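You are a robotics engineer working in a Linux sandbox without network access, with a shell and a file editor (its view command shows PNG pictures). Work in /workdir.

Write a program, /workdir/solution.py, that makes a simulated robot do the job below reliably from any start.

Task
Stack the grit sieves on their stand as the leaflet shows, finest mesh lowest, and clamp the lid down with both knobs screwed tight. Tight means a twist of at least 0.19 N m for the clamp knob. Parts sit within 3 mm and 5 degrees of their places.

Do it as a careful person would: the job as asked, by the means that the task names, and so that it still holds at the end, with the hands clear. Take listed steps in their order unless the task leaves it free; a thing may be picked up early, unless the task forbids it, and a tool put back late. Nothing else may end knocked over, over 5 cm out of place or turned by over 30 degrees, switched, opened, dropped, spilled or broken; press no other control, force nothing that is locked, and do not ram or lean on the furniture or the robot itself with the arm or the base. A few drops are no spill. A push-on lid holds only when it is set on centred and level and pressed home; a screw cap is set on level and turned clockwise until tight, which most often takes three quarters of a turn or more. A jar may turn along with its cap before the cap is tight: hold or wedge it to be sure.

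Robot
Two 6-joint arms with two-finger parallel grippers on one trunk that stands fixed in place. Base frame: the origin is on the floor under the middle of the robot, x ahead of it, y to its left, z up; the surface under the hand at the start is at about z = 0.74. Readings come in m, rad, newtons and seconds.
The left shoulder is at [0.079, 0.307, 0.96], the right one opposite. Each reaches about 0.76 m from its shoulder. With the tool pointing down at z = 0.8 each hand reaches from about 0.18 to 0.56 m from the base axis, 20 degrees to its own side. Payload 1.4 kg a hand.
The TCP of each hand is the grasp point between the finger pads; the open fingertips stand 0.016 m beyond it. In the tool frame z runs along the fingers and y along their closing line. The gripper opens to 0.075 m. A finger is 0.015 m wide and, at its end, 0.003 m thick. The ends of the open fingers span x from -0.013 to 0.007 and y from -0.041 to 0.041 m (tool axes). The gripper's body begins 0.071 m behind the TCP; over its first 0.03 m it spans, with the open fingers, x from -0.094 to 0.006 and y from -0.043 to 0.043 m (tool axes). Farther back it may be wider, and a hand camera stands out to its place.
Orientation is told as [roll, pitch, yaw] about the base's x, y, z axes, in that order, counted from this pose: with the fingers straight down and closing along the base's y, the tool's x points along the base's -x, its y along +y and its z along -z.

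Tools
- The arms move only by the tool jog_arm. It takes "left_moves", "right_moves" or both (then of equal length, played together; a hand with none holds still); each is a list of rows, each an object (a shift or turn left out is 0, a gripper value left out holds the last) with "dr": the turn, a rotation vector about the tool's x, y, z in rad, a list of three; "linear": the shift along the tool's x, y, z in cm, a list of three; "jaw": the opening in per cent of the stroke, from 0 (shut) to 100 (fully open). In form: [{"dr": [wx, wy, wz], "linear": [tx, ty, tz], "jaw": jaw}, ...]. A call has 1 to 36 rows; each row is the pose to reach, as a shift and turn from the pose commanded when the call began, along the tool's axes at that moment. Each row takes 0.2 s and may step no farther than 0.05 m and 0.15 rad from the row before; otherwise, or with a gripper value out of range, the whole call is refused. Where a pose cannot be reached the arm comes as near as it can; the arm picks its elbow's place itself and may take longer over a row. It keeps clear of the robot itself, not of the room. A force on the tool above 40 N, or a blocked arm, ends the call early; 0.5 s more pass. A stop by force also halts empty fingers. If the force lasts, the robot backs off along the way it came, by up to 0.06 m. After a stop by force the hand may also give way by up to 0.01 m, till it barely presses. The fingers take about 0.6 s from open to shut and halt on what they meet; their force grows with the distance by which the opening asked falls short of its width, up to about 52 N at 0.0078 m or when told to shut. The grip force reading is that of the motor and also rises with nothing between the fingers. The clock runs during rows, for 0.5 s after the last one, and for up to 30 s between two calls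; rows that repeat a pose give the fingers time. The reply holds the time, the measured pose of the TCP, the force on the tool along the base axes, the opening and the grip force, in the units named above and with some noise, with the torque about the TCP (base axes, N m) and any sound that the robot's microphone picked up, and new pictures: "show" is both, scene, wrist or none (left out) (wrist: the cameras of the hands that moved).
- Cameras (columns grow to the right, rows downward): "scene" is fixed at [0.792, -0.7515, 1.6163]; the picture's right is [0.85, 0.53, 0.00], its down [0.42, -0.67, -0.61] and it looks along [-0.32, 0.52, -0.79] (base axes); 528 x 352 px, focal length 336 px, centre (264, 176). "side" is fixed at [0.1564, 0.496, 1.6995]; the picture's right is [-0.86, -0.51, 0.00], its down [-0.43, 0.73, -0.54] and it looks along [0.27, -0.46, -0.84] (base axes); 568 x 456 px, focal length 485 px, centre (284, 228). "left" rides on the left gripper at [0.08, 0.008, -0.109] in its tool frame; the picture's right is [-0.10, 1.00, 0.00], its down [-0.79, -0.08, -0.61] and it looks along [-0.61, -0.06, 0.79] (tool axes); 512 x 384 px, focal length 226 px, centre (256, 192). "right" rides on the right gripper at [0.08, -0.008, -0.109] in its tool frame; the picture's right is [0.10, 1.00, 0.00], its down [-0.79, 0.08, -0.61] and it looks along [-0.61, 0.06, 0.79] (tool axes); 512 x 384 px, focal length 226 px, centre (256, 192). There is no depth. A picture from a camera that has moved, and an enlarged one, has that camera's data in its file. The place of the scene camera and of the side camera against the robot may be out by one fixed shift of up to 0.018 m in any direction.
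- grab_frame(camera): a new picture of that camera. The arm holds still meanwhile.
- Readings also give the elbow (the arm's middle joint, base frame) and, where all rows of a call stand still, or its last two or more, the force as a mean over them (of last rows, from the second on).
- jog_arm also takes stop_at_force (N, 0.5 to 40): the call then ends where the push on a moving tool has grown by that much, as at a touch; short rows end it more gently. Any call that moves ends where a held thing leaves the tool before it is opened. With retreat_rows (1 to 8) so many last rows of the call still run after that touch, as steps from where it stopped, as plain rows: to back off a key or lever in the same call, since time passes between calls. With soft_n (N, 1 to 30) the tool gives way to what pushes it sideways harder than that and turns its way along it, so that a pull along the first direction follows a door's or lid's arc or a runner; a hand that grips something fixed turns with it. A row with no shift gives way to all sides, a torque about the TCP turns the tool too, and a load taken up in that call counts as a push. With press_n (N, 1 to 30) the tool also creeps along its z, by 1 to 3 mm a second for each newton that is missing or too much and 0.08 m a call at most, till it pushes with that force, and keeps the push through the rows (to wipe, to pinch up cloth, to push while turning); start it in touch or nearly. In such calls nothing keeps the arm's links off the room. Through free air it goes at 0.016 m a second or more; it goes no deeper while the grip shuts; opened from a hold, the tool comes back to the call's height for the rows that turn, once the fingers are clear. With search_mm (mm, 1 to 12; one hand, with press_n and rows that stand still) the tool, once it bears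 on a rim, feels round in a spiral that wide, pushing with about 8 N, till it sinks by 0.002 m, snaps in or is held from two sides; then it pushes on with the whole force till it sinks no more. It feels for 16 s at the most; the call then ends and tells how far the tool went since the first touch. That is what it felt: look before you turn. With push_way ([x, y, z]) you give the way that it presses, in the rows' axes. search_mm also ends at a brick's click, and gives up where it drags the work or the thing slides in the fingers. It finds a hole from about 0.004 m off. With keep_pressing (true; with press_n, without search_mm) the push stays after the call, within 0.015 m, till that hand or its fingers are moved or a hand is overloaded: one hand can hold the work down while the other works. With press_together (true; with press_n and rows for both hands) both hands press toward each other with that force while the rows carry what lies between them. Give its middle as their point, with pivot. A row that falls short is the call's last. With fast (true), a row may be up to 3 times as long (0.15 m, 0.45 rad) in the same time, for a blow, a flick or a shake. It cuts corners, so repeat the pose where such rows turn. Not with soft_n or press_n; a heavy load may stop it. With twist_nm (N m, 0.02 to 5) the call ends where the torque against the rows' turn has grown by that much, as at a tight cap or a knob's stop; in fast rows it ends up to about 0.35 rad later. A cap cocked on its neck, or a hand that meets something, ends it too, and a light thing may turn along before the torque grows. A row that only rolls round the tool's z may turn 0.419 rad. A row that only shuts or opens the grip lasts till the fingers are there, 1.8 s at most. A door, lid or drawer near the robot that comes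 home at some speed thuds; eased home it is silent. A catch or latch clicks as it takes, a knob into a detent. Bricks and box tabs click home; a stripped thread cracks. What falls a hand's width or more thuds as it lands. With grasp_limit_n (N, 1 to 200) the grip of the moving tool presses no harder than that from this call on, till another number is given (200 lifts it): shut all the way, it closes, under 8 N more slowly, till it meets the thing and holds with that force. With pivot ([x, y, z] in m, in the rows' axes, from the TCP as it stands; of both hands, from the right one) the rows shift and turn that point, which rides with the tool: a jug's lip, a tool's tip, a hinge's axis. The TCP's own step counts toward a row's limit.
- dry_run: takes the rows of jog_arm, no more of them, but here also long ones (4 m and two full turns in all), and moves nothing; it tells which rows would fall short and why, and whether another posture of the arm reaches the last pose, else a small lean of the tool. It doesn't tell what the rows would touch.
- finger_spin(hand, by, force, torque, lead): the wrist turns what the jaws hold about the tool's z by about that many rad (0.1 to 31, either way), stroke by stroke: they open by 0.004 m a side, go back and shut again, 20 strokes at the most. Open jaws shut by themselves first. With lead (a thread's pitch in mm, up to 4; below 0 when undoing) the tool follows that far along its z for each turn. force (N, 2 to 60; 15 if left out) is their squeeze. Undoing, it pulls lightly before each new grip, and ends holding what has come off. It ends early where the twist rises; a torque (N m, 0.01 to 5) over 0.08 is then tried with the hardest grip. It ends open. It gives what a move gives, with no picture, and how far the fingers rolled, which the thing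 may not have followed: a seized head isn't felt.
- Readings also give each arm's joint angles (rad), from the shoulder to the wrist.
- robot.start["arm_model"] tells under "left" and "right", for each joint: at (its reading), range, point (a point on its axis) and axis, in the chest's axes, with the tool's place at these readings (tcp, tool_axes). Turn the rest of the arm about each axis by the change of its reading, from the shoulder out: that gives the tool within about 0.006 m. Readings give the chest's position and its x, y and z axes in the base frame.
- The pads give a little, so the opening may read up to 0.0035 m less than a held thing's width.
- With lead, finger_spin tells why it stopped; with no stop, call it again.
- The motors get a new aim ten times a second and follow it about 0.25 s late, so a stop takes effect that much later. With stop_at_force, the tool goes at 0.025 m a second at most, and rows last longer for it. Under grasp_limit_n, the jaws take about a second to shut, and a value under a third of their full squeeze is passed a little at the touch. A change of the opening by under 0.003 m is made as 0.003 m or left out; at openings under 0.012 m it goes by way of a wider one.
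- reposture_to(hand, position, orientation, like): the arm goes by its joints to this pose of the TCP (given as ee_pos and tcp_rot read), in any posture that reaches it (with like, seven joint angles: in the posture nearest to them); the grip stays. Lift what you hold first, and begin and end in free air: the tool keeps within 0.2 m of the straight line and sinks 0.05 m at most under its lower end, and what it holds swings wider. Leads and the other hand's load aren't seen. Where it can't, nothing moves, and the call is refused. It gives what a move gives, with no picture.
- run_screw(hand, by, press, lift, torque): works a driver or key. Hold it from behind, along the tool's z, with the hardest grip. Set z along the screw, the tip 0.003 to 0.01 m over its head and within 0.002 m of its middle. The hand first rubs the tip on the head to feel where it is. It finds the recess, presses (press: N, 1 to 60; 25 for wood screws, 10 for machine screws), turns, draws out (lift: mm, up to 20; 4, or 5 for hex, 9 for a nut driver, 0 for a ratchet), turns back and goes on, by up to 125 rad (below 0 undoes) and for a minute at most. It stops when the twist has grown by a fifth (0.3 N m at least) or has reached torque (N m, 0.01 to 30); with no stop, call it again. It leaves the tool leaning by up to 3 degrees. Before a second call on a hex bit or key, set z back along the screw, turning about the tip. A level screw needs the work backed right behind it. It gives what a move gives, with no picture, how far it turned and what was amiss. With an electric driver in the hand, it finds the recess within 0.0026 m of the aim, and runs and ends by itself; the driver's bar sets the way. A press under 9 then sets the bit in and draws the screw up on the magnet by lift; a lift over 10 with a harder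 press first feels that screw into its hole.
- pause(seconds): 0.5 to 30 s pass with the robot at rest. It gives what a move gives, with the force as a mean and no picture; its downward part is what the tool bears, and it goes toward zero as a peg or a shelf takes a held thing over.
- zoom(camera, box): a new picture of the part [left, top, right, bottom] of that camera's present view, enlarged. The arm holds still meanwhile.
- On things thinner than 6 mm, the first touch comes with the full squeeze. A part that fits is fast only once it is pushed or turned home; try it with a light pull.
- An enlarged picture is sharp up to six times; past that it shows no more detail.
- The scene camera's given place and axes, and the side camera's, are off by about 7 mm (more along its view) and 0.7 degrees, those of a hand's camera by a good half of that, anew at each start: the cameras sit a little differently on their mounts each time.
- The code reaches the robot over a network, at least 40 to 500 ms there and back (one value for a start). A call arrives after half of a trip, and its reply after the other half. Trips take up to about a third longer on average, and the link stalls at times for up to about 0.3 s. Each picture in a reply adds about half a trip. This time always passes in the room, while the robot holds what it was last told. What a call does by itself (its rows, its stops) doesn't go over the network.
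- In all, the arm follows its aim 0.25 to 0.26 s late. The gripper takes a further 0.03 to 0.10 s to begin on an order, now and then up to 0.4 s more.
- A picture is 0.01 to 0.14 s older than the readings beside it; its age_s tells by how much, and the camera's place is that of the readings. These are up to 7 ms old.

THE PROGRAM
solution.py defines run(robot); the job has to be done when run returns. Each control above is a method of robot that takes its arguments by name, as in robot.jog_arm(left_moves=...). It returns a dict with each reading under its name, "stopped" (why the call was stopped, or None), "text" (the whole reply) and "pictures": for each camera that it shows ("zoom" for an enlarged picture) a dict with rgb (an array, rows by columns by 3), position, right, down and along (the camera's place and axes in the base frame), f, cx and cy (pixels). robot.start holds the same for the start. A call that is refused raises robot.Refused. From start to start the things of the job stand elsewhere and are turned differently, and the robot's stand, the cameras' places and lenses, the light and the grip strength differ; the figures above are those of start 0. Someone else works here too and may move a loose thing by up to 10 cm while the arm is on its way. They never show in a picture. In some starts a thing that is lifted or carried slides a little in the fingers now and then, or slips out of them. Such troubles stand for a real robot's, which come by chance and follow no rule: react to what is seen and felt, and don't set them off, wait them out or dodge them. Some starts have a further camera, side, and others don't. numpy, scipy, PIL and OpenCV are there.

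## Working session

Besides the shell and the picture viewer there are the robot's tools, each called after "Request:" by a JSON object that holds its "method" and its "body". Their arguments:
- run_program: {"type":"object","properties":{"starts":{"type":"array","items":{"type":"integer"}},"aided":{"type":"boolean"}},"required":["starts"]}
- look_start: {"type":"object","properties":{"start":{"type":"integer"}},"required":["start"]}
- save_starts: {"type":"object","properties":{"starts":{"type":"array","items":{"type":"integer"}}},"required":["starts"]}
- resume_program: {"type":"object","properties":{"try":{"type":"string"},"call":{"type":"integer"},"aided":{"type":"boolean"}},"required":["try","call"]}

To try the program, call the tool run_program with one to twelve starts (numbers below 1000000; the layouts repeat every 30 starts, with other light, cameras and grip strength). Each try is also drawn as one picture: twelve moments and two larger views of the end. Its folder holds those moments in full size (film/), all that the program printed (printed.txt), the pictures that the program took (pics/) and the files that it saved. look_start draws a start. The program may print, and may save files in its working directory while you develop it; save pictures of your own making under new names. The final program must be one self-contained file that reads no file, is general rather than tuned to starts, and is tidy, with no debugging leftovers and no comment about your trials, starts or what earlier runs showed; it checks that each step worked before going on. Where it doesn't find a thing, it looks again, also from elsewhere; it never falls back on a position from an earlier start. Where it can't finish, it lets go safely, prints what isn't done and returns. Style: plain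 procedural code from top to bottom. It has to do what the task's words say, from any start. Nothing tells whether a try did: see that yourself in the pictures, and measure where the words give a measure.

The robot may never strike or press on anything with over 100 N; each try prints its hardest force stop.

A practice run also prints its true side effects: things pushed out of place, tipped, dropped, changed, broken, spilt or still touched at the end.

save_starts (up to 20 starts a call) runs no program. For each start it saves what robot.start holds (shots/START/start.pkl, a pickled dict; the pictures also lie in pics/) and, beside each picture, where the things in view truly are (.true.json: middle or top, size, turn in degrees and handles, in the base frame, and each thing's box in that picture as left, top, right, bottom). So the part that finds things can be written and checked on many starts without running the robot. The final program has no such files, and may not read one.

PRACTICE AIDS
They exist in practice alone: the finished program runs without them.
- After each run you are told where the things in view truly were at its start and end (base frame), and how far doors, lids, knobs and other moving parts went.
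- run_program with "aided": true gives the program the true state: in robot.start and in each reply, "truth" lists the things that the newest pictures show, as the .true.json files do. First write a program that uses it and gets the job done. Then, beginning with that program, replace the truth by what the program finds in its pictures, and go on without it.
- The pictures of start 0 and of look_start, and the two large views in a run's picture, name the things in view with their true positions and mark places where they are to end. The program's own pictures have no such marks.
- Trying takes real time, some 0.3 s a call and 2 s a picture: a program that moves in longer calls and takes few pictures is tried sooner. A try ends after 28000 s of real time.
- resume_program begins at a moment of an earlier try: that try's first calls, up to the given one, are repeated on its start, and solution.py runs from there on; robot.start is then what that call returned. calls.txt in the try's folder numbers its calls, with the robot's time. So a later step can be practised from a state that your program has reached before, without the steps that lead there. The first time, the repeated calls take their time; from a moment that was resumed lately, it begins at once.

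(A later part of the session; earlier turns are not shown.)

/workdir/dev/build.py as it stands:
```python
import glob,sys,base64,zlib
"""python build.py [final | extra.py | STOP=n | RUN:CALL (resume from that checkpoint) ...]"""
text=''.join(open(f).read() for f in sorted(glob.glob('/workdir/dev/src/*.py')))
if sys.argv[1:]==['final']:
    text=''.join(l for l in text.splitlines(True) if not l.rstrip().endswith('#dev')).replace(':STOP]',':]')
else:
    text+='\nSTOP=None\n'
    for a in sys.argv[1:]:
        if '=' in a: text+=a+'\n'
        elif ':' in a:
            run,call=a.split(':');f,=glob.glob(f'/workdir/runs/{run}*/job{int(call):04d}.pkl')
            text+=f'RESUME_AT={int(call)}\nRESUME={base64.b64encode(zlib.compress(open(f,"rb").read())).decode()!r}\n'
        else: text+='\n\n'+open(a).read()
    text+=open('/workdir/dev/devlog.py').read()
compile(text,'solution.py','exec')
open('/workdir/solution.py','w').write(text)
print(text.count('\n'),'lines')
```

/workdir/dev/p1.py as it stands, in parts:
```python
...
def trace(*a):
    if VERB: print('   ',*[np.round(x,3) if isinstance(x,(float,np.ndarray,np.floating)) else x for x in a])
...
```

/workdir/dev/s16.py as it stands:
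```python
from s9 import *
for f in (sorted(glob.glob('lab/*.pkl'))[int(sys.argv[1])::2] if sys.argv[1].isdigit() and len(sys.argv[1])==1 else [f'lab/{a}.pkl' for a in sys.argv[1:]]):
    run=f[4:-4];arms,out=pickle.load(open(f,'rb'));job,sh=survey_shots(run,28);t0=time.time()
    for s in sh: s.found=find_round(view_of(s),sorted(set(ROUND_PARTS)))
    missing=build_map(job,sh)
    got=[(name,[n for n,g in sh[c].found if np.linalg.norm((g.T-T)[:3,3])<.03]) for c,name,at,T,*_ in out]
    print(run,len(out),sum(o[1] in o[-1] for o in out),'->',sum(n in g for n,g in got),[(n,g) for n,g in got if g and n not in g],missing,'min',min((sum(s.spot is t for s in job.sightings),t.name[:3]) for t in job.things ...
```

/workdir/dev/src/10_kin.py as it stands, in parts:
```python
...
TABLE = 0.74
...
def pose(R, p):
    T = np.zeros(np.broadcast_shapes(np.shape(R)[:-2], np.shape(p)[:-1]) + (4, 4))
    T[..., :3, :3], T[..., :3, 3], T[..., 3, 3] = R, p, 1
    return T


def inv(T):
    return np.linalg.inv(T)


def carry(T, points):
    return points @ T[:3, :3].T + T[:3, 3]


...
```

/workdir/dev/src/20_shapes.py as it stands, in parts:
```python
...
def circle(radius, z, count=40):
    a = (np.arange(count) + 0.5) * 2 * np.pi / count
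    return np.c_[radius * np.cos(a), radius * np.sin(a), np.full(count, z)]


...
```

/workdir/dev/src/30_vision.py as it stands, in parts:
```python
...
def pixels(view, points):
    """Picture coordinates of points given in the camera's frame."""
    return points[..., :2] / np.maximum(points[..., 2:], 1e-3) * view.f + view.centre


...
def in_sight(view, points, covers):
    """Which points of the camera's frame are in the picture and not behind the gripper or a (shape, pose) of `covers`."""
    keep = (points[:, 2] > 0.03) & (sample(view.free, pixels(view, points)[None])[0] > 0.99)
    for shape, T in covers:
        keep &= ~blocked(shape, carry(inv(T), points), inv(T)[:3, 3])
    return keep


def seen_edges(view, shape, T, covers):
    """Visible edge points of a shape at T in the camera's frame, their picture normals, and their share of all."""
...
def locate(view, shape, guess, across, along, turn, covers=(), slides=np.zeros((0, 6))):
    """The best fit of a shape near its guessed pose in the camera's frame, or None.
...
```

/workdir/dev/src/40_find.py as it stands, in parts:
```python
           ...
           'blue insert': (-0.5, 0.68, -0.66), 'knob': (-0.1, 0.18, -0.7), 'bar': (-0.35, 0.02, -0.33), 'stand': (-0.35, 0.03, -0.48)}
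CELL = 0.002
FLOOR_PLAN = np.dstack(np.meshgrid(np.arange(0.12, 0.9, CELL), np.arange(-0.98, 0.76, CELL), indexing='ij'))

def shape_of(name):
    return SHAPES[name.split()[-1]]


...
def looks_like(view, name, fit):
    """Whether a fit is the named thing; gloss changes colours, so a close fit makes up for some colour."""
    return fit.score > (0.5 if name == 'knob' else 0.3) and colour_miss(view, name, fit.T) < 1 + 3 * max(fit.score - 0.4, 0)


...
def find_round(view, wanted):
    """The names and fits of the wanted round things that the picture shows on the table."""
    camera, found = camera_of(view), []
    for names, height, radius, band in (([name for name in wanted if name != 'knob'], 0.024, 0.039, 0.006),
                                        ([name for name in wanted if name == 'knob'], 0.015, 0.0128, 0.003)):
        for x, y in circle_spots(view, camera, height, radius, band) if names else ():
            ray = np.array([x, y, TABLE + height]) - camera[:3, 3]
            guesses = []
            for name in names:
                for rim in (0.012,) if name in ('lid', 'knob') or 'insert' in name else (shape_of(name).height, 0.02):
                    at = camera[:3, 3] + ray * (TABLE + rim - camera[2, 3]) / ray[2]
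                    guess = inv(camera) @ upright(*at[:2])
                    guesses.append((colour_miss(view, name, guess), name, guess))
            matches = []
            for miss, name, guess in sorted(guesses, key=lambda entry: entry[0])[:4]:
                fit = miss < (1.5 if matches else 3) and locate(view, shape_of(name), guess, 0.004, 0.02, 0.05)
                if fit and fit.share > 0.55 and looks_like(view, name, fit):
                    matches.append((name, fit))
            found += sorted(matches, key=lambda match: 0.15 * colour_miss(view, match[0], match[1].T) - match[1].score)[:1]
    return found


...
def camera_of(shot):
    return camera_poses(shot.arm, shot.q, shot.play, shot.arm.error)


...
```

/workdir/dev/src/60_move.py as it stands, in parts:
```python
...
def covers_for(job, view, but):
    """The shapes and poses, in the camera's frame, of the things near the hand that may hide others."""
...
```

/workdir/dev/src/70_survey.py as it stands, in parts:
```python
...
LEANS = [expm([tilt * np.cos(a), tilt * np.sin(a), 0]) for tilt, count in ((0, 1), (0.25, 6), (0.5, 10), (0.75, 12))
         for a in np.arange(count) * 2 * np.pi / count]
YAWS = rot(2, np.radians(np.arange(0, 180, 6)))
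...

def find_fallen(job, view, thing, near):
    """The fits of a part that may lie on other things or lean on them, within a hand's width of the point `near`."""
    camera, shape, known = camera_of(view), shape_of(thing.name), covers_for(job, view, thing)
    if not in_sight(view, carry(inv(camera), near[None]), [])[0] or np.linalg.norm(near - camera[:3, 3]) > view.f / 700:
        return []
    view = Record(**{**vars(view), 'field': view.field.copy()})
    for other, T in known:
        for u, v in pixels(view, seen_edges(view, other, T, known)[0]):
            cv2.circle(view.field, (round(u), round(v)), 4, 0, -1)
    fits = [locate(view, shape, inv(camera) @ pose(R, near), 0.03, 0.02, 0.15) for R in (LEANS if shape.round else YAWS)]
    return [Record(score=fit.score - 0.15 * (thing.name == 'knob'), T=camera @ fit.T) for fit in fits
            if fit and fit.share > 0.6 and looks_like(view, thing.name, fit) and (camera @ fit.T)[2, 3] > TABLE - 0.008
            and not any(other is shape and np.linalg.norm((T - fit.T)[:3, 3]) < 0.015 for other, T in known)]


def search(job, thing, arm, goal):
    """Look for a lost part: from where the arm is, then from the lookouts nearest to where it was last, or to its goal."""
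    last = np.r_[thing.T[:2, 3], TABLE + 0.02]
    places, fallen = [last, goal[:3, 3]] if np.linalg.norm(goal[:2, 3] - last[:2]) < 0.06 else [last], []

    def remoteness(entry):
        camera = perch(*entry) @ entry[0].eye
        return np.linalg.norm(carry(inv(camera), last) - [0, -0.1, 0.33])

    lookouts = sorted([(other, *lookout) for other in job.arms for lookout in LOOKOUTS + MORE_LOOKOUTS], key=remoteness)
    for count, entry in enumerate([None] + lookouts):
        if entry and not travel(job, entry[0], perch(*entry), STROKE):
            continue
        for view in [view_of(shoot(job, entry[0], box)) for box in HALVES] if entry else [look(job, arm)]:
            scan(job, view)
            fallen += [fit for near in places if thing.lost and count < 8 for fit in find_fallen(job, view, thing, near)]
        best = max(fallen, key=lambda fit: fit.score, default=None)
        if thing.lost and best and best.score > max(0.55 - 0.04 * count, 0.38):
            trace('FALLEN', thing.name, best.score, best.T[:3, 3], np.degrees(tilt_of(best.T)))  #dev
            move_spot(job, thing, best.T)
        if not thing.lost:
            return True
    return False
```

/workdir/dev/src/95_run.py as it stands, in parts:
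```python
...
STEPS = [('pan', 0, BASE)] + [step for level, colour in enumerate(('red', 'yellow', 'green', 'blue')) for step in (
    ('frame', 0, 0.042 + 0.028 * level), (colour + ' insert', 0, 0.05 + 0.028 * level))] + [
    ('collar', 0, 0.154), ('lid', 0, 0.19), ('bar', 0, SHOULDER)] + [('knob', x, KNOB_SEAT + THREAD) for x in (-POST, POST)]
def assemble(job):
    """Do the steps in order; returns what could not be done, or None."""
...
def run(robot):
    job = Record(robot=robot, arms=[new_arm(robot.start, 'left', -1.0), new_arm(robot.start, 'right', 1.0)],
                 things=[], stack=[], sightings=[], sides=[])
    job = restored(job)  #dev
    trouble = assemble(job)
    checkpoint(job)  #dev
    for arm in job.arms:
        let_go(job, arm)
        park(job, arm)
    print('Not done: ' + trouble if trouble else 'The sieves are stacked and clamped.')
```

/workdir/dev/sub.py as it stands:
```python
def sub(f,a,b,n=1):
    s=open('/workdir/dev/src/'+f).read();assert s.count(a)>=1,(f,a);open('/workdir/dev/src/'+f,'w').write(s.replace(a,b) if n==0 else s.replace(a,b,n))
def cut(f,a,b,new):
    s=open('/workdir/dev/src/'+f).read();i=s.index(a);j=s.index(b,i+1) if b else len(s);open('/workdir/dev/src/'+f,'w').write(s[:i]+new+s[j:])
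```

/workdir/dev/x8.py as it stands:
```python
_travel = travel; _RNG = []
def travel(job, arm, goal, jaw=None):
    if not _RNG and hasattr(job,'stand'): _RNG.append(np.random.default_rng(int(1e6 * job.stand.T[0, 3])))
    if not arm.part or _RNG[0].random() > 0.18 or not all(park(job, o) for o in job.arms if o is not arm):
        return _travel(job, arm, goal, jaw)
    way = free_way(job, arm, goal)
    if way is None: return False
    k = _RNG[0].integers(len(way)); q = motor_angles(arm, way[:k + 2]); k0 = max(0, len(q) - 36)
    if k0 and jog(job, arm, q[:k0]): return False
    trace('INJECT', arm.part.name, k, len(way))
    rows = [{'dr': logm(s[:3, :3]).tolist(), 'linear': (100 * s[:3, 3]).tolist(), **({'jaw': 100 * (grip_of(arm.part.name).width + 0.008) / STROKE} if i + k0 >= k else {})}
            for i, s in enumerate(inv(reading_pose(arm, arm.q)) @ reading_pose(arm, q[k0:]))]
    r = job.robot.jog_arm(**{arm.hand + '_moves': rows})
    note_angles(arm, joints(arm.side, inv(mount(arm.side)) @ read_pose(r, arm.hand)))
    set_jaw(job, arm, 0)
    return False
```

```bash
cd /workdir/dev && export OMP_NUM_THREADS=1 && python - <<'E'
from sub import *
sub('40_find.py',"for rim in (0.012,) if name in ('lid', 'knob') or 'insert' in name else (shape_of(name).height, 0.02):","for rim in RIMS[name.split()[-1]]:")
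sub('40_find.py',"CELL = 0.002\n","""# The heights at which the boldest circle of a round part may lie.
RIMS = {'pan': (0.034, 0.02), 'frame': (0.036, 0.02), 'collar': (0.044, 0.02), 'insert': (0.012,), 'lid': (0.012,), 'knob': (0.015,)}
CELL = 0.002
""")
E
python build.py x8.py; (python s16.py 0 > /tmp/a 2>&1 &) ; (python s16.py 1 > /tmp/b 2>&1 &); echo ok
```

```text
1737 lines
ok
```

Request:
{"method": "run_program", "body": {"starts": [120,121,131], "aided": true}}

```text
start 120: the program ran to its end; ended at 611 s after 274 calls; force stops 0; side effects: none; picture: runs/024_start120/film.png
truly, at the start (base frame, m): sieve stand middle [0.46, -0.093, 0.863], turned -88.0 degrees; catch pan middle [0.406, 0.072, 0.757], turned -90.0 degrees; sieve frame middle [0.612, -0.028, 0.758], turned -87.0 degrees; red mesh insert middle [0.544, -0.282, 0.752], turned 84.0 degrees; sieve frame middle [0.613, 0.168, 0.758], turned 44.0 degrees; yellow mesh insert middle [0.353, -0.45, 0.752], turned 171.0 degrees; sieve frame middle [0.602, 0.314, 0.758], turned -63.0 degrees; green mesh insert middle [0.418, -0.265, 0.752], turned -100.0 degrees; sieve frame middle [0.396, 0.216, 0.758], turned 94.0 degrees; blue mesh insert middle [0.485, -0.412, 0.752], turned -91.0 degrees; filling collar middle [0.435, 0.42, 0.762], turned -5.0 degrees; sieve lid middle [0.6, -0.593, 0.755], turned 14.0 degrees; clamp bar middle [0.312, -0.134, 0.746], turned 83.0 degrees; clamp knob middle [0.301, -0.288, 0.747], turned 163.0 degrees; clamp knob middle [0.461, -0.519, 0.747], turned 54.0 degrees; small blue echeveria middle [0.386, 0.771, 0.77], turned -90.0 degrees
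truly, at the end (base frame, m): sieve stand middle [0.46, -0.093, 0.863], turned -88.0 degrees; catch pan middle [0.459, -0.093, 0.773], turned -126.0 degrees; sieve frame middle [0.459, -0.094, 0.8], turned -110.0 degrees; red mesh insert middle [0.458, -0.093, 0.802], turned 70.0 degrees; sieve frame middle [0.459, -0.093, 0.828], turned 3.0 degrees; yellow mesh insert middle [0.29, -0.17, 0.763], turned -141.0 degrees; sieve frame middle [0.602, 0.314, 0.758], turned -63.0 degrees; green mesh insert middle [0.418, -0.265, 0.752], turned -100.0 degrees; sieve frame middle [0.396, 0.216, 0.758], turned 94.0 degrees; blue mesh insert middle [0.485, -0.412, 0.752], turned -91.0 degrees; filling collar middle [0.435, 0.42, 0.762], turned -5.0 degrees; sieve lid middle [0.6, -0.593, 0.755], turned 14.0 degrees; clamp bar middle [0.312, -0.134, 0.746], turned 83.0 degrees; clamp knob middle [0.301, -0.288, 0.747], turned 163.0 degrees; clamp knob middle [0.461, -0.519, 0.747], turned 54.0 degrees; small blue echeveria middle [0.386, 0.771, 0.77], turned -90.0 degrees
Not done: could not seat the yellow insert

start 121: the program ran to its end; ended at 1466 s after 719 calls; force stops 0; side effects: none; picture: runs/024_start121/film.png
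truly, at the start (base frame, m): sieve stand middle [0.504, -0.221, 0.863], turned 9.0 degrees; catch pan middle [0.364, -0.056, 0.757], turned -74.0 degrees; sieve frame middle [0.52, -0.064, 0.758], turned -24.0 degrees; red mesh insert middle [0.451, -0.377, 0.752], turned 23.0 degrees; sieve frame middle [0.44, 0.071, 0.758], turned -103.0 degrees; yellow mesh insert middle [0.308, -0.578, 0.752], turned -81.0 degrees; sieve frame middle [0.468, 0.21, 0.758], turned 141.0 degrees; green mesh insert middle [0.276, -0.208, 0.752], turned 51.0 degrees; sieve frame middle [0.306, 0.072, 0.758], turned -78.0 degrees; blue mesh insert middle [0.498, -0.547, 0.752], turned -136.0 degrees; filling collar middle [0.297, 0.236, 0.762], turned 112.0 degrees; sieve lid middle [0.334, -0.76, 0.755], turned -156.0 degrees; clamp bar middle [0.259, -0.379, 0.746], turned 78.0 degrees; clamp knob middle [0.388, -0.632, 0.747], turned 25.0 degrees; clamp knob middle [0.395, -0.492, 0.747], turned -157.0 degrees; small blue echeveria middle [0.336, 0.621, 0.77], turned -90.0 degrees
truly, at the end (base frame, m): sieve stand middle [0.504, -0.221, 0.863], turned 9.0 degrees; catch pan middle [0.504, -0.222, 0.773], turned -136.0 degrees; sieve frame middle [0.503, -0.221, 0.8], turned -64.0 degrees; red mesh insert middle [0.503, -0.22, 0.802], turned -77.0 degrees; sieve frame middle [0.504, -0.221, 0.828], turned -145.0 degrees; yellow mesh insert middle [0.505, -0.221, 0.83], turned 76.0 degrees; sieve frame middle [0.502, -0.221, 0.884], turned 63.0 degrees; green mesh insert middle [0.503, -0.22, 0.858], turned -83.0 degrees; sieve frame middle [0.503, -0.221, 0.856], turned -112.0 degrees; blue mesh insert middle [0.503, -0.22, 0.886], turned -150.0 degrees; filling collar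 middle [0.503, -0.222, 0.916], turned 44.0 degrees; sieve lid middle [0.504, -0.222, 0.945], turned -81.0 degrees; clamp bar middle [0.505, -0.221, 0.967], turned -172.0 degrees; clamp knob middle [0.427, -0.233, 0.98], turned 69.0 degrees; clamp knob middle [0.581, -0.209, 0.98], turned -130.0 degrees; small blue echeveria middle [0.336, 0.621, 0.77], turned -90.0 degrees
The sieves are stacked and clamped.

start 131: the program ran to its end; ended at 888 s after 315 calls; force stops 0; side effects: none; picture: runs/024_start131/film.png
truly, at the start (base frame, m): sieve stand middle [0.488, 0.104, 0.863], turned -87.0 degrees; catch pan middle [0.301, -0.007, 0.757], turned 103.0 degrees; sieve frame middle [0.447, 0.289, 0.758], turned -115.0 degrees; red mesh insert middle [0.613, -0.091, 0.752], turned 58.0 degrees; sieve frame middle [0.58, 0.414, 0.758], turned 73.0 degrees; yellow mesh insert middle [0.621, 0.077, 0.752], turned -106.0 degrees; sieve frame middle [0.363, 0.421, 0.758], turned -86.0 degrees; green mesh insert middle [0.314, 0.17, 0.752], turned -172.0 degrees; sieve frame middle [0.322, 0.282, 0.758], turned 174.0 degrees; blue mesh insert middle [0.348, -0.394, 0.752], turned 155.0 degrees; filling collar middle [0.348, 0.544, 0.762], turned -136.0 degrees; sieve lid middle [0.594, -0.322, 0.755], turned 86.0 degrees; clamp bar middle [0.386, 0.1, 0.746], turned -90.0 degrees; clamp knob middle [0.524, -0.209, 0.747], turned -71.0 degrees; clamp knob middle [0.356, -0.141, 0.747], turned 124.0 degrees; leaflet middle [0.79, 0.203, 0.873], turned -88.0 degrees
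truly, at the end (base frame, m): sieve stand middle [0.488, 0.104, 0.863], turned -87.0 degrees; catch pan middle [0.487, 0.103, 0.773], turned 126.0 degrees; sieve frame middle [0.488, 0.104, 0.8], turned -161.0 degrees; red mesh insert middle [0.375, 0.06, 0.753], turned 148.0 degrees; sieve frame middle [0.58, 0.414, 0.758], turned 73.0 degrees; yellow mesh insert middle [0.621, 0.077, 0.752], turned -106.0 degrees; sieve frame middle [0.363, 0.421, 0.758], turned -86.0 degrees; green mesh insert middle [0.314, 0.17, 0.752], turned -172.0 degrees; sieve frame middle [0.322, 0.282, 0.758], turned 174.0 degrees; blue mesh insert middle [0.348, -0.394, 0.752], turned 155.0 degrees; filling collar middle [0.348, 0.544, 0.762], turned -136.0 degrees; sieve lid middle [0.594, -0.322, 0.755], turned 86.0 degrees; clamp bar middle [0.393, 0.102, 0.746], turned -87.0 degrees; clamp knob middle [0.524, -0.209, 0.747], turned -71.0 degrees; clamp knob middle [0.356, -0.141, 0.747], turned 124.0 degrees
Not done: could not seat the red insert
```

```bash
cd /workdir/dev && python st.py 024 | cut -c1-330; cat /tmp/a /tmp/b | cut -c1-170 | awk '{$7="";print}' | grep -v "\[\] min" ; cat /tmp/a /tmp/b | awk '{a+=$2;b+=$3;c+=$5}END{print NR,a,b,c}'
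```

```text
== 024_start120 Not done: could not seat the yellow insert
  48 pan    l30  m m m d[0 -1.1 2.4]0.1
  74 frame  r40  m m m d[0.7 0.8 -0.1]0.0 l[-1.5 -1.0 0]
 102 red in r10  MOVED(red 52)
 109 red in r0   m m d[-0.2 0.3 2.2]0.3
 131 frame  l30  m m m m d[1.0 -0.1 0.9]0.2 l[0.66 0.371 -0]
 162 yellow r5   INJECT yellow insert 30 35 DROPPED yellow insert [0.435 -0.11 0.934] real time 820.2 cpu 225.9
== 024_start121 The sieves are stacked and clamped.
  48 pan    r30  m m m m d[-0.5 -0.5 0.2]0.1
  76 frame  r30  m m d[0.6 0.5 0.3]0.1 l[-0.644 0.866 -0]
 101 red in r30  INJECT red insert 10 19 SOUND heard: thud DROPPED red insert [0.537 -0.315 0.885] MOVED(red 27)
 114 red in r30  m m m m d[-0.4 -1.0 1.0]0.6
 141 frame  r30  m m m m d[0.6 -0.6 -0.5]0.4 l[0.733 0.104 -0]
 169 yellow r0   m m m d[0.8 0.4 -0]0.2
 194 frame  r25  m m m d[-0.2 1.3 0]0.1 l[0.244 -0.962 -0]
 221 green  r0   m m d[0.3 -0.1 0.8]0.1
 243 frame  r50  m m d[-0.5 1.1 0.9]0.1 l[-0.233 -1.1 -0]
 267 blue i r15  m m m d[0.8 0.9 1.6]0.2
 293 collar r35  m m m m d[-0.3 -0.2 1.3]0.1 l[0.877 -0.742 -0]
 325 lid    r20  m m d[-0.6 0 -0.4]0.2 l[1.1 -1.3 -0]
 350 bar    r20  m m m d[-0.4 -0.4 -1.0]0.5 d[-0.2 -0.5 0.9]0.4
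 379 knob   r40  m m m d[0.8 0.5 0.2]0.1
 402 knob   r20  m m m m d[0.2 -0.2 -0.9]0.1
 429 tighte r35  TIGHT turns 6.0 idle 0.0255 [0.28 0.395] [0.9 -1.1 -0.2]
 593 tighte r10  TIGHT turns 6.0 idle 0.0138 [0.327 0.384] [-1.4 -0.6 0.2] real time 3926.5 cpu 120.4
== 024_start131 Not done: could not seat the red insert
  86 pan    r30  INJECT pan 2 11 DROPPED pan [0.333 0.046 0.853] MOVED(pan 40)
  99 pan    r30  m m m d[-0.5 -0.4 1.3]0.1
 122 frame  l30  m m d[0.1 1.0 0.3]0.2 l[-0.38 -0.355 0]
 145 red in r40  INJECT red insert 16 21 DROPPED red insert [0.468 0.083 0.882] MOVED(red 116)
 166 red in l45  MOVED(red 4)
 175 red in l45  FALLEN red insert 0.469 [0.368 0.036 0.751] 5.8
 193 red in l30 
 203 red in r40 
 213 red in l10  FALLEN red insert 0.496 [0.378 0.063 0.751] 8.7
 226 red in l10 
 235 red in l50  FALLEN red insert 0.48 [0.38 0.052 0.752] 17.1
 247 red in l45 
 256 red in r55  FALLEN red insert 0.465 [0.384 0.055 0.75] 8.1
 276 red in l10 
 285 red in r30 
 295 red in r55 
 304 red in l50  real time 1031.5 cpu 292.3
020_start0 72 71 -> 71 []  min (3, 'kno') stray ['yellow insert', 'frame'] 44
020_start12 71 69 -> 70 []  min (3, 'blu') stray ['collar'] 72
020_start16 70 69 -> 70 []  min (3, 'lid') stray ['blue insert', 'lid', 'pan'] 72
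020_start2 64 64 -> 64 []  min (2, 'lid') stray ['lid', 'frame'] 61
020_start7 68 66 -> 68 []  min (3, 'col') stray ['frame'] 64
020_start9 83 77 -> 79 []  min (5, 'fra') stray ['frame'] 67
021_start33 75 75 -> 75 []  min (4, 'col') stray ['lid'] 52
021_start36 65 63 -> 62 []  min (4, 'col') stray ['knob', 'frame', 'frame'] 85
021_start42 73 72 -> 72 []  min (3, 'blu') stray ['collar', 'frame'] 65
021_start44 61 59 -> 60 []  min (2, 'gre') stray [] 87
021_start47 66 64 -> 65 []  min (3, 'col') stray ['frame', 'frame'] 66
021_start49 53 50 -> 52 []  min (2, 'kno') stray ['lid'] 68
022_start63 73 72 -> 72 []  min (4, 'col') stray ['blue insert', 'yellow insert', 'pan', 'frame'] 63
022_start70 67 64 -> 66 []  min (2, 'fra') stray ['lid', 'frame', 'frame', 'frame'] 52
022_start79 53 52 -> 53 []  min (1, 'yel') stray ['yellow insert'] 59
023_start105 71 69 -> 70 []  min (4, 'kno') stray ['yellow insert'] 43
023_start108 71 66 -> 71 []  min (4, 'fra') stray ['knob'] 43
023_start90 71 69 -> 70 []  min (3, 'lid') stray ['yellow insert'] 44
023_start92 67 65 -> 66 []  min (2, 'lid') stray ['knob', 'knob', 'frame', 'frame', 'lid'] 40
023_start97 67 65 -> 66 []  min (3, 'col') stray ['frame', 'collar'] 44
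023_start99 84 77 -> 80 []  min (3, 'fra') stray ['blue insert', 'frame', 'frame', 'frame', 'frame'] 46
020_start11 66 64 -> 64 []  min (1, 'col') stray ['red insert', 'knob', 'knob', 'yellow insert'] 37
020_start15 72 69 -> 70 []  min (4, 'kno') stray ['lid', 'collar', 'lid'] 55
020_start18 73 69 -> 73 []  min (4, 'fra') stray [] 80
020_start5 67 65 -> 67 []  min (3, 'fra') stray ['frame', 'collar'] 61
020_start8 59 59 -> 59 []  min (3, 'blu') stray [] 58
021_start31 66 63 -> 66 []  min (2, 'lid') stray ['red insert', 'lid'] 57
021_start34 61 56 -> 58 []  min (2, 'gre') stray ['blue insert'] 55
021_start40 67 66 -> 67 []  min (3, 'fra') stray ['yellow insert', 'frame', 'frame', 'collar'] 58
021_start43 79 79 -> 79 []  min (4, 'blu') stray ['yellow insert', 'knob', 'frame'] 87
021_start45 73 68 -> 71 []  min (4, 'kno') stray ['pan', 'frame'] 70
021_start48 72 68 -> 72 []  min (4, 'fra') stray ['collar'] 68
022_start61 69 63 -> 69 []  min (2, 'lid') stray [] 62
022_start66 66 61 -> 62 []  min (3, 'col') stray ['frame', 'frame', 'frame'] 67
022_start73 78 76 -> 78 []  min (3, 'blu') stray ['blue insert', 'frame'] 53
023_start101 69 66 -> 68 []  min (1, 'col') stray ['red insert', 'knob'] 54
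023_start106 63 63 -> 63 []  min (3, 'lid') stray ['blue insert', 'pan', 'pan'] 50
023_start109 55 52 -> 53 []  min (2, 'kno') stray [] 50
023_start91 67 58 -> 67 []  min (2, 'lid') stray ['frame', 'frame'] 46
023_start95 68 63 -> 68 []  min (3, 'fra') stray ['frame', 'frame'] 43
023_start98 59 56 -> 57 []  min (3, 'blu') stray [] 43
41 2794 2682 2753
```

```bash
cd /workdir/dev && cat ms.py; grep -n "see" /workdir/runs/024_start131/trace.txt | sed -n '22,40p' | cut -c1-140; ls /workdir/runs/024_start120/film | tail -3; ls /workdir/runs/024_start120/pics | tail -3
```

```text
import sys,glob,cv2,numpy as np
"""python ms.py cols scale run:no,no,.. ... : montage of traced views by their serial numbers"""
nc,k=int(sys.argv[1]),float(sys.argv[2]);ims=[]
for a in sys.argv[3:]:
    run,nos=a.split(':')
    for no in nos.split(','):
        f,=glob.glob(f'/workdir/runs/{run}/v*_{no}.jpg')
        im=cv2.resize(cv2.imread(f),(int(512*k),int(384*k)),interpolation=cv2.INTER_AREA if k<1 else cv2.INTER_CUBIC);cv2.putText(im,run[4:]+' '+f.split('/')[-1][1:-4],(3,14),0,.5,(0,255,255),1);ims.append(im)
while len(ims)%nc: ims.append(ims[0]*0)
cv2.imwrite('/tmp/m.png',np.vstack([np.hstack(ims[i:i+nc]) for i in range(0,len(ims),nc)]))
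102:128   see frame sc 0.51 sh 0.97 d [-0.1 -1.3 0.2] tilt 0.2 sd [0.1 0 0.1] v0128_21.jpg
108:133   see frame sc 0.54 sh 0.85 d [-2.0 1.0 -0] tilt 0.4 sd [0.1 0 0.1] v0133_22.jpg
109:133   see frame sc 0.53 sh 0.84 d [-1.9 1.0 -0] tilt 0.4 sd [0.1 0 0.1] v0133_23.jpg
111:135   see frame sc 0.55 sh 0.84 d [0 -0 0.1] tilt 0.0 sd [0.1 0.1 0.1] v0135_24.jpg
112:135   see frame sc 0.55 sh 0.84 d [0 -0 0.1] tilt 0.0 sd [0.1 0.1 0.1] v0135_25.jpg
113:135   see pan sc 0.63 sh 0.48 d [0.4 -2.9 -0.3] tilt 0.1 sd [0.1 0.1 0.2] v0135_26.jpg
118:139   see frame sc 0.56 sh 0.84 d [-0.1 0.1 0.1] tilt 0.2 sd [0.1 0.1 0.1] v0139_27.jpg
119:139   see frame sc 0.56 sh 0.84 d [-0.1 0.1 0.1] tilt 0.2 sd [0.1 0.1 0.1] v0139_28.jpg
120:139   see pan sc 0.58 sh 0.48 d [0.5 -2.8 -0.1] tilt 0.2 sd [0.1 0.1 0.1] v0139_29.jpg
123:141   see frame sc 0.56 sh 0.76 d [-0 0.1 0.1] tilt 0.3 sd [0.1 0.1 0.1] v0141_30.jpg
124:141   see frame sc 0.56 sh 0.76 d [-0 0.1 0.1] tilt 0.3 sd [0.1 0.1 0.1] v0141_31.jpg
126:142   see stand sc 0.68 sh 0.31 d [-1.1 -2.2 0.4] tilt 0.1 sd [0.2 0.1 0.3] v0142_32.jpg
130:145   see frame sc 0.54 sh 0.92 d [0.3 -0.4 0.6] tilt 0.1 sd [0.1 0.1 0.1] v0145_33.jpg
135:149   see red insert sc 0.67 sh 1.00 d [-1.2 -1.5 1.0] tilt 0.1 sd [0.1 0.1 0.1] v0149_34.jpg
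137:151   see red insert sc 0.63 sh 1.00 d [-2.1 1.3 1.0] tilt 0.1 sd [0.1 0.1 0.1] v0151_35.jpg
143:156   see red insert sc 0.62 sh 0.87 d [-1.1 -1.3 -1.1] tilt 0.2 sd [0.1 0 0] v0156_36.jpg
144:156   see red insert sc 0.62 sh 0.87 d [-1.1 -1.3 -1.1] tilt 0.2 sd [0.1 0 0] v0156_37.jpg
160:169   see red insert sc 0.30 sh 0.91 d [4.7 2.3 -0.1] tilt 0.9 sd [0.2 0 0.1] v0169_38.jpg
172:179   see red insert sc 0.31 sh 0.90 d [6.6 -6.1 -1.0] tilt 0.4 sd [0.2 0 0.2] v0179_39.jpg
09_407s.png
10_509s.png
11_611s.png
316_zoom.png
317_zoom.json
317_zoom.png
```

```bash
cd /workdir/dev && python ms.py 3 0.8 024_start131:38,39,42 && python - <<'E'
import cv2,numpy as np
a=cv2.imread('/tmp/m.png');b=cv2.imread('/workdir/runs/024_start120/film/11_611s.png');print(b.shape)
cv2.imwrite('/tmp/m2.png',b)
E
```

```text
(400, 640, 3)
```

View /tmp/m.png

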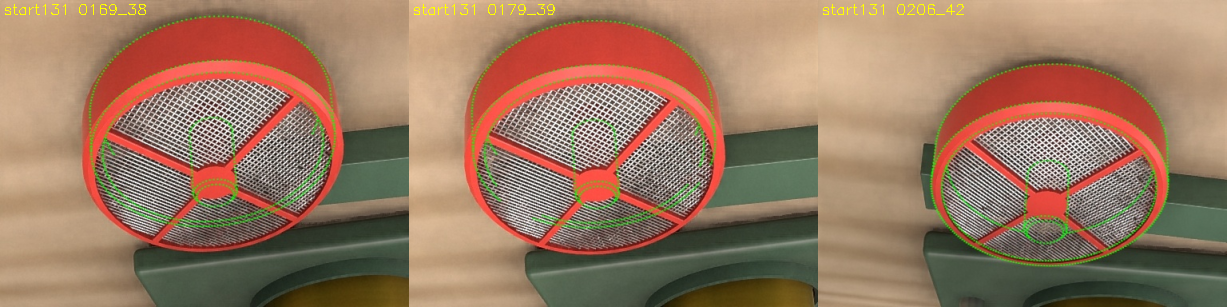

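View /tmp/m2.png

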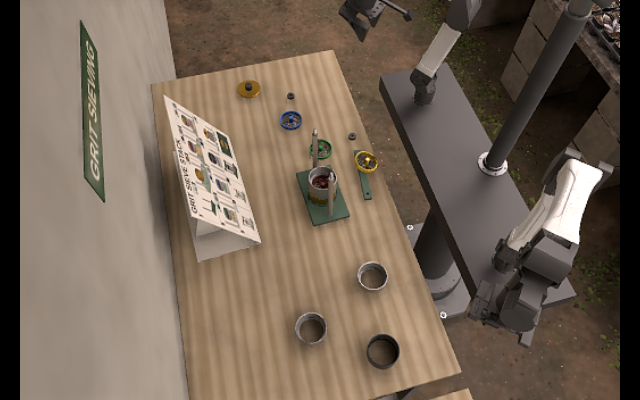

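```bash
cd /workdir/dev && python - <<'E'
from sub import *
cut('70_survey.py','def find_fallen','def search','''def find_fallen(job, view, thing, places):
    """The fits of a part that may lie on other things or lean on them: near one of the places, or where its like shows."""
    camera, shape, known = camera_of(view), shape_of(thing.name), covers_for(job, view, thing)
    twins = [t.T[:3, 3] for t in job.things if t.name == thing.name and not t.lost]

    def is_new(point):
        return point[2] > TABLE - 0.008 and all(np.linalg.norm(point - twin) > 0.02 for twin in twins)

    places = places + [(camera @ fit.T)[:3, 3] for _, fit in find_round(view, [thing.name] if shape.round else [])]
    places = [near for near in places if is_new(near) and in_sight(view, carry(inv(camera), near[None]), [])[0]
              and np.linalg.norm(near - camera[:3, 3]) < view.f / 700]
    view = Record(**{**vars(view), 'field': view.field.copy()})
    for other, T in known:
        for u, v in pixels(view, seen_edges(view, other, T, known)[0]):
            cv2.circle(view.field, (round(u), round(v)), 4, 0, -1)
    fits = [locate(view, shape, inv(camera) @ pose(R, near), 0.03, 0.02, 0.15)
            for near in places for R in (LEANS if shape.round else YAWS)]
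    return [Record(score=fit.score - 0.15 * (thing.name == 'knob'), T=camera @ fit.T) for fit in fits
            if fit and fit.share > 0.6 and looks_like(view, thing.name, fit) and is_new((camera @ fit.T)[:3, 3])]


''')
sub('70_survey.py',"            fallen += [fit for near in places if thing.lost and count < 8 for fit in find_fallen(job, view, thing, near)]\n",
"            if thing.lost:\n                fallen += find_fallen(job, view, thing, places if count < 8 else [])\n")
E
cat sub.py; sed -n '/^def find_fallen/,$p' src/70_survey.py | head -30; ls /workdir/runs/024_start120/job*; grep -n "" /workdir/runs/024_start120/calls.txt | sed -n '170,178p' | cut -c1-120
```

```text
def sub(f,a,b,n=1):
    s=open('/workdir/dev/src/'+f).read();assert s.count(a)>=1,(f,a);open('/workdir/dev/src/'+f,'w').write(s.replace(a,b) if n==0 else s.replace(a,b,n))
def cut(f,a,b,new):
    s=open('/workdir/dev/src/'+f).read();i=s.index(a);j=s.index(b,i+1) if b else len(s);open('/workdir/dev/src/'+f,'w').write(s[:i]+new+s[j:])
def find_fallen(job, view, thing, places):
    """The fits of a part that may lie on other things or lean on them: near one of the places, or where its like shows."""
    camera, shape, known = camera_of(view), shape_of(thing.name), covers_for(job, view, thing)
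    twins = [t.T[:3, 3] for t in job.things if t.name == thing.name and not t.lost]

    def is_new(point):
        return point[2] > TABLE - 0.008 and all(np.linalg.norm(point - twin) > 0.02 for twin in twins)

    places = places + [(camera @ fit.T)[:3, 3] for _, fit in find_round(view, [thing.name] if shape.round else [])]
    places = [near for near in places if is_new(near) and in_sight(view, carry(inv(camera), near[None]), [])[0]
              and np.linalg.norm(near - camera[:3, 3]) < view.f / 700]
    view = Record(**{**vars(view), 'field': view.field.copy()})
    for other, T in known:
        for u, v in pixels(view, seen_edges(view, other, T, known)[0]):
            cv2.circle(view.field, (round(u), round(v)), 4, 0, -1)
    fits = [locate(view, shape, inv(camera) @ pose(R, near), 0.03, 0.02, 0.15)
            for near in places for R in (LEANS if shape.round else YAWS)]
    return [Record(score=fit.score - 0.15 * (thing.name == 'knob'), T=camera @ fit.T) for fit in fits
            if fit and fit.share > 0.6 and looks_like(view, thing.name, fit) and is_new((camera @ fit.T)[:3, 3])]


def search(job, thing, arm, goal):
    """Look for a lost part: from where the arm is, then from the lookouts nearest to where it was last, or to its goal."""
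    last = np.r_[thing.T[:2, 3], TABLE + 0.02]
    places, fallen = [last, goal[:3, 3]] if np.linalg.norm(goal[:2, 3] - last[:2]) < 0.06 else [last], []

    def remoteness(entry):
        camera = perch(*entry) @ entry[0].eye
        return np.linalg.norm(carry(inv(camera), last) - [0, -0.1, 0.33])

/workdir/runs/024_start120/job0048.pkl
/workdir/runs/024_start120/job0074.pkl
/workdir/runs/024_start120/job0102.pkl
/workdir/runs/024_start120/job0108.pkl
/workdir/runs/024_start120/job0131.pkl
/workdir/runs/024_start120/job0162.pkl
/workdir/runs/024_start120/job0175.pkl
/workdir/runs/024_start120/job0273.pkl
170:170 296.6 s jog_arm
171:171 298.1 s jog_arm
172:172 300.5 s jog_arm
173:173 300.6 s zoom
174:174 308.2 s jog_arm
175:175 309.7 s jog_arm
176:176 309.8 s zoom
177:177 322.4 s jog_arm
178:178 322.5 s zoom
```

```bash
cd /workdir/dev && python build.py 024_start120:175 STOP=6
```

```text
1729 lines
```

Request:
{"method": "resume_program", "body": {"try": "024_start120", "call": 175, "aided": true}}

```text
start 120: the program ran to its end; ended at 454 s after 67 calls; force stops 0; side effects: none; picture: runs/025_start120/film.png
truly, at the start (base frame, m): sieve stand middle [0.46, -0.093, 0.863], turned -88.0 degrees; catch pan middle [0.406, 0.072, 0.757], turned -90.0 degrees; sieve frame middle [0.612, -0.028, 0.758], turned -87.0 degrees; red mesh insert middle [0.544, -0.282, 0.752], turned 84.0 degrees; sieve frame middle [0.613, 0.168, 0.758], turned 44.0 degrees; yellow mesh insert middle [0.353, -0.45, 0.752], turned 171.0 degrees; sieve frame middle [0.602, 0.314, 0.758], turned -63.0 degrees; green mesh insert middle [0.418, -0.265, 0.752], turned -100.0 degrees; sieve frame middle [0.396, 0.216, 0.758], turned 94.0 degrees; blue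 mesh insert middle [0.485, -0.412, 0.752], turned -91.0 degrees; filling collar middle [0.435, 0.42, 0.762], turned -5.0 degrees; sieve lid middle [0.6, -0.593, 0.755], turned 14.0 degrees; clamp bar middle [0.312, -0.134, 0.746], turned 83.0 degrees; clamp knob middle [0.301, -0.288, 0.747], turned 163.0 degrees; clamp knob middle [0.461, -0.519, 0.747], turned 54.0 degrees; small blue echeveria middle [0.386, 0.771, 0.77], turned -90.0 degrees
truly, at the end (base frame, m): sieve stand middle [0.46, -0.093, 0.863], turned -88.0 degrees; catch pan middle [0.459, -0.093, 0.773], turned -126.0 degrees; sieve frame middle [0.459, -0.093, 0.8], turned -110.0 degrees; red mesh insert middle [0.458, -0.093, 0.802], turned 70.0 degrees; sieve frame middle [0.46, -0.093, 0.828], turned 3.0 degrees; yellow mesh insert middle [0.46, -0.094, 0.83], turned 148.0 degrees; sieve frame middle [0.602, 0.314, 0.758], turned -63.0 degrees; green mesh insert middle [0.418, -0.265, 0.752], turned -100.0 degrees; sieve frame middle [0.46, -0.093, 0.856], turned 52.0 degrees; blue mesh insert middle [0.485, -0.412, 0.752], turned -91.0 degrees; filling collar middle [0.435, 0.42, 0.762], turned -5.0 degrees; sieve lid middle [0.6, -0.593, 0.755], turned 14.0 degrees; clamp bar middle [0.312, -0.134, 0.746], turned 83.0 degrees; clamp knob middle [0.301, -0.288, 0.747], turned 163.0 degrees; clamp knob middle [0.461, -0.519, 0.747], turned 54.0 degrees
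The sieves are stacked and clamped.
```

```bash
cd /workdir/dev && python - <<'E'
from sub import *
sub('95_run.py',"""    trouble = assemble(job)
""","""    try:
        trouble = assemble(job)
    except (robot.Refused, ArithmeticError, ValueError) as error:
        trace(traceback.format_exc())  #dev
        trouble = f'stopped by an error ({error})'
""")
sub('95_run.py',"""    print('Not done: ' + trouble if trouble else 'The sieves are stacked and clamped.')
""","""    to_do = ['seat the ' + name for name, _, _ in STEPS[len(job.stack):]] + ['tighten the knobs']
    print(f'Not done, {trouble}. Left to do: {", ".join(to_do)}.' if trouble else 'The sieves are stacked and clamped.')
""")
E
python build.py x8.py
```

```text
1749 lines
```

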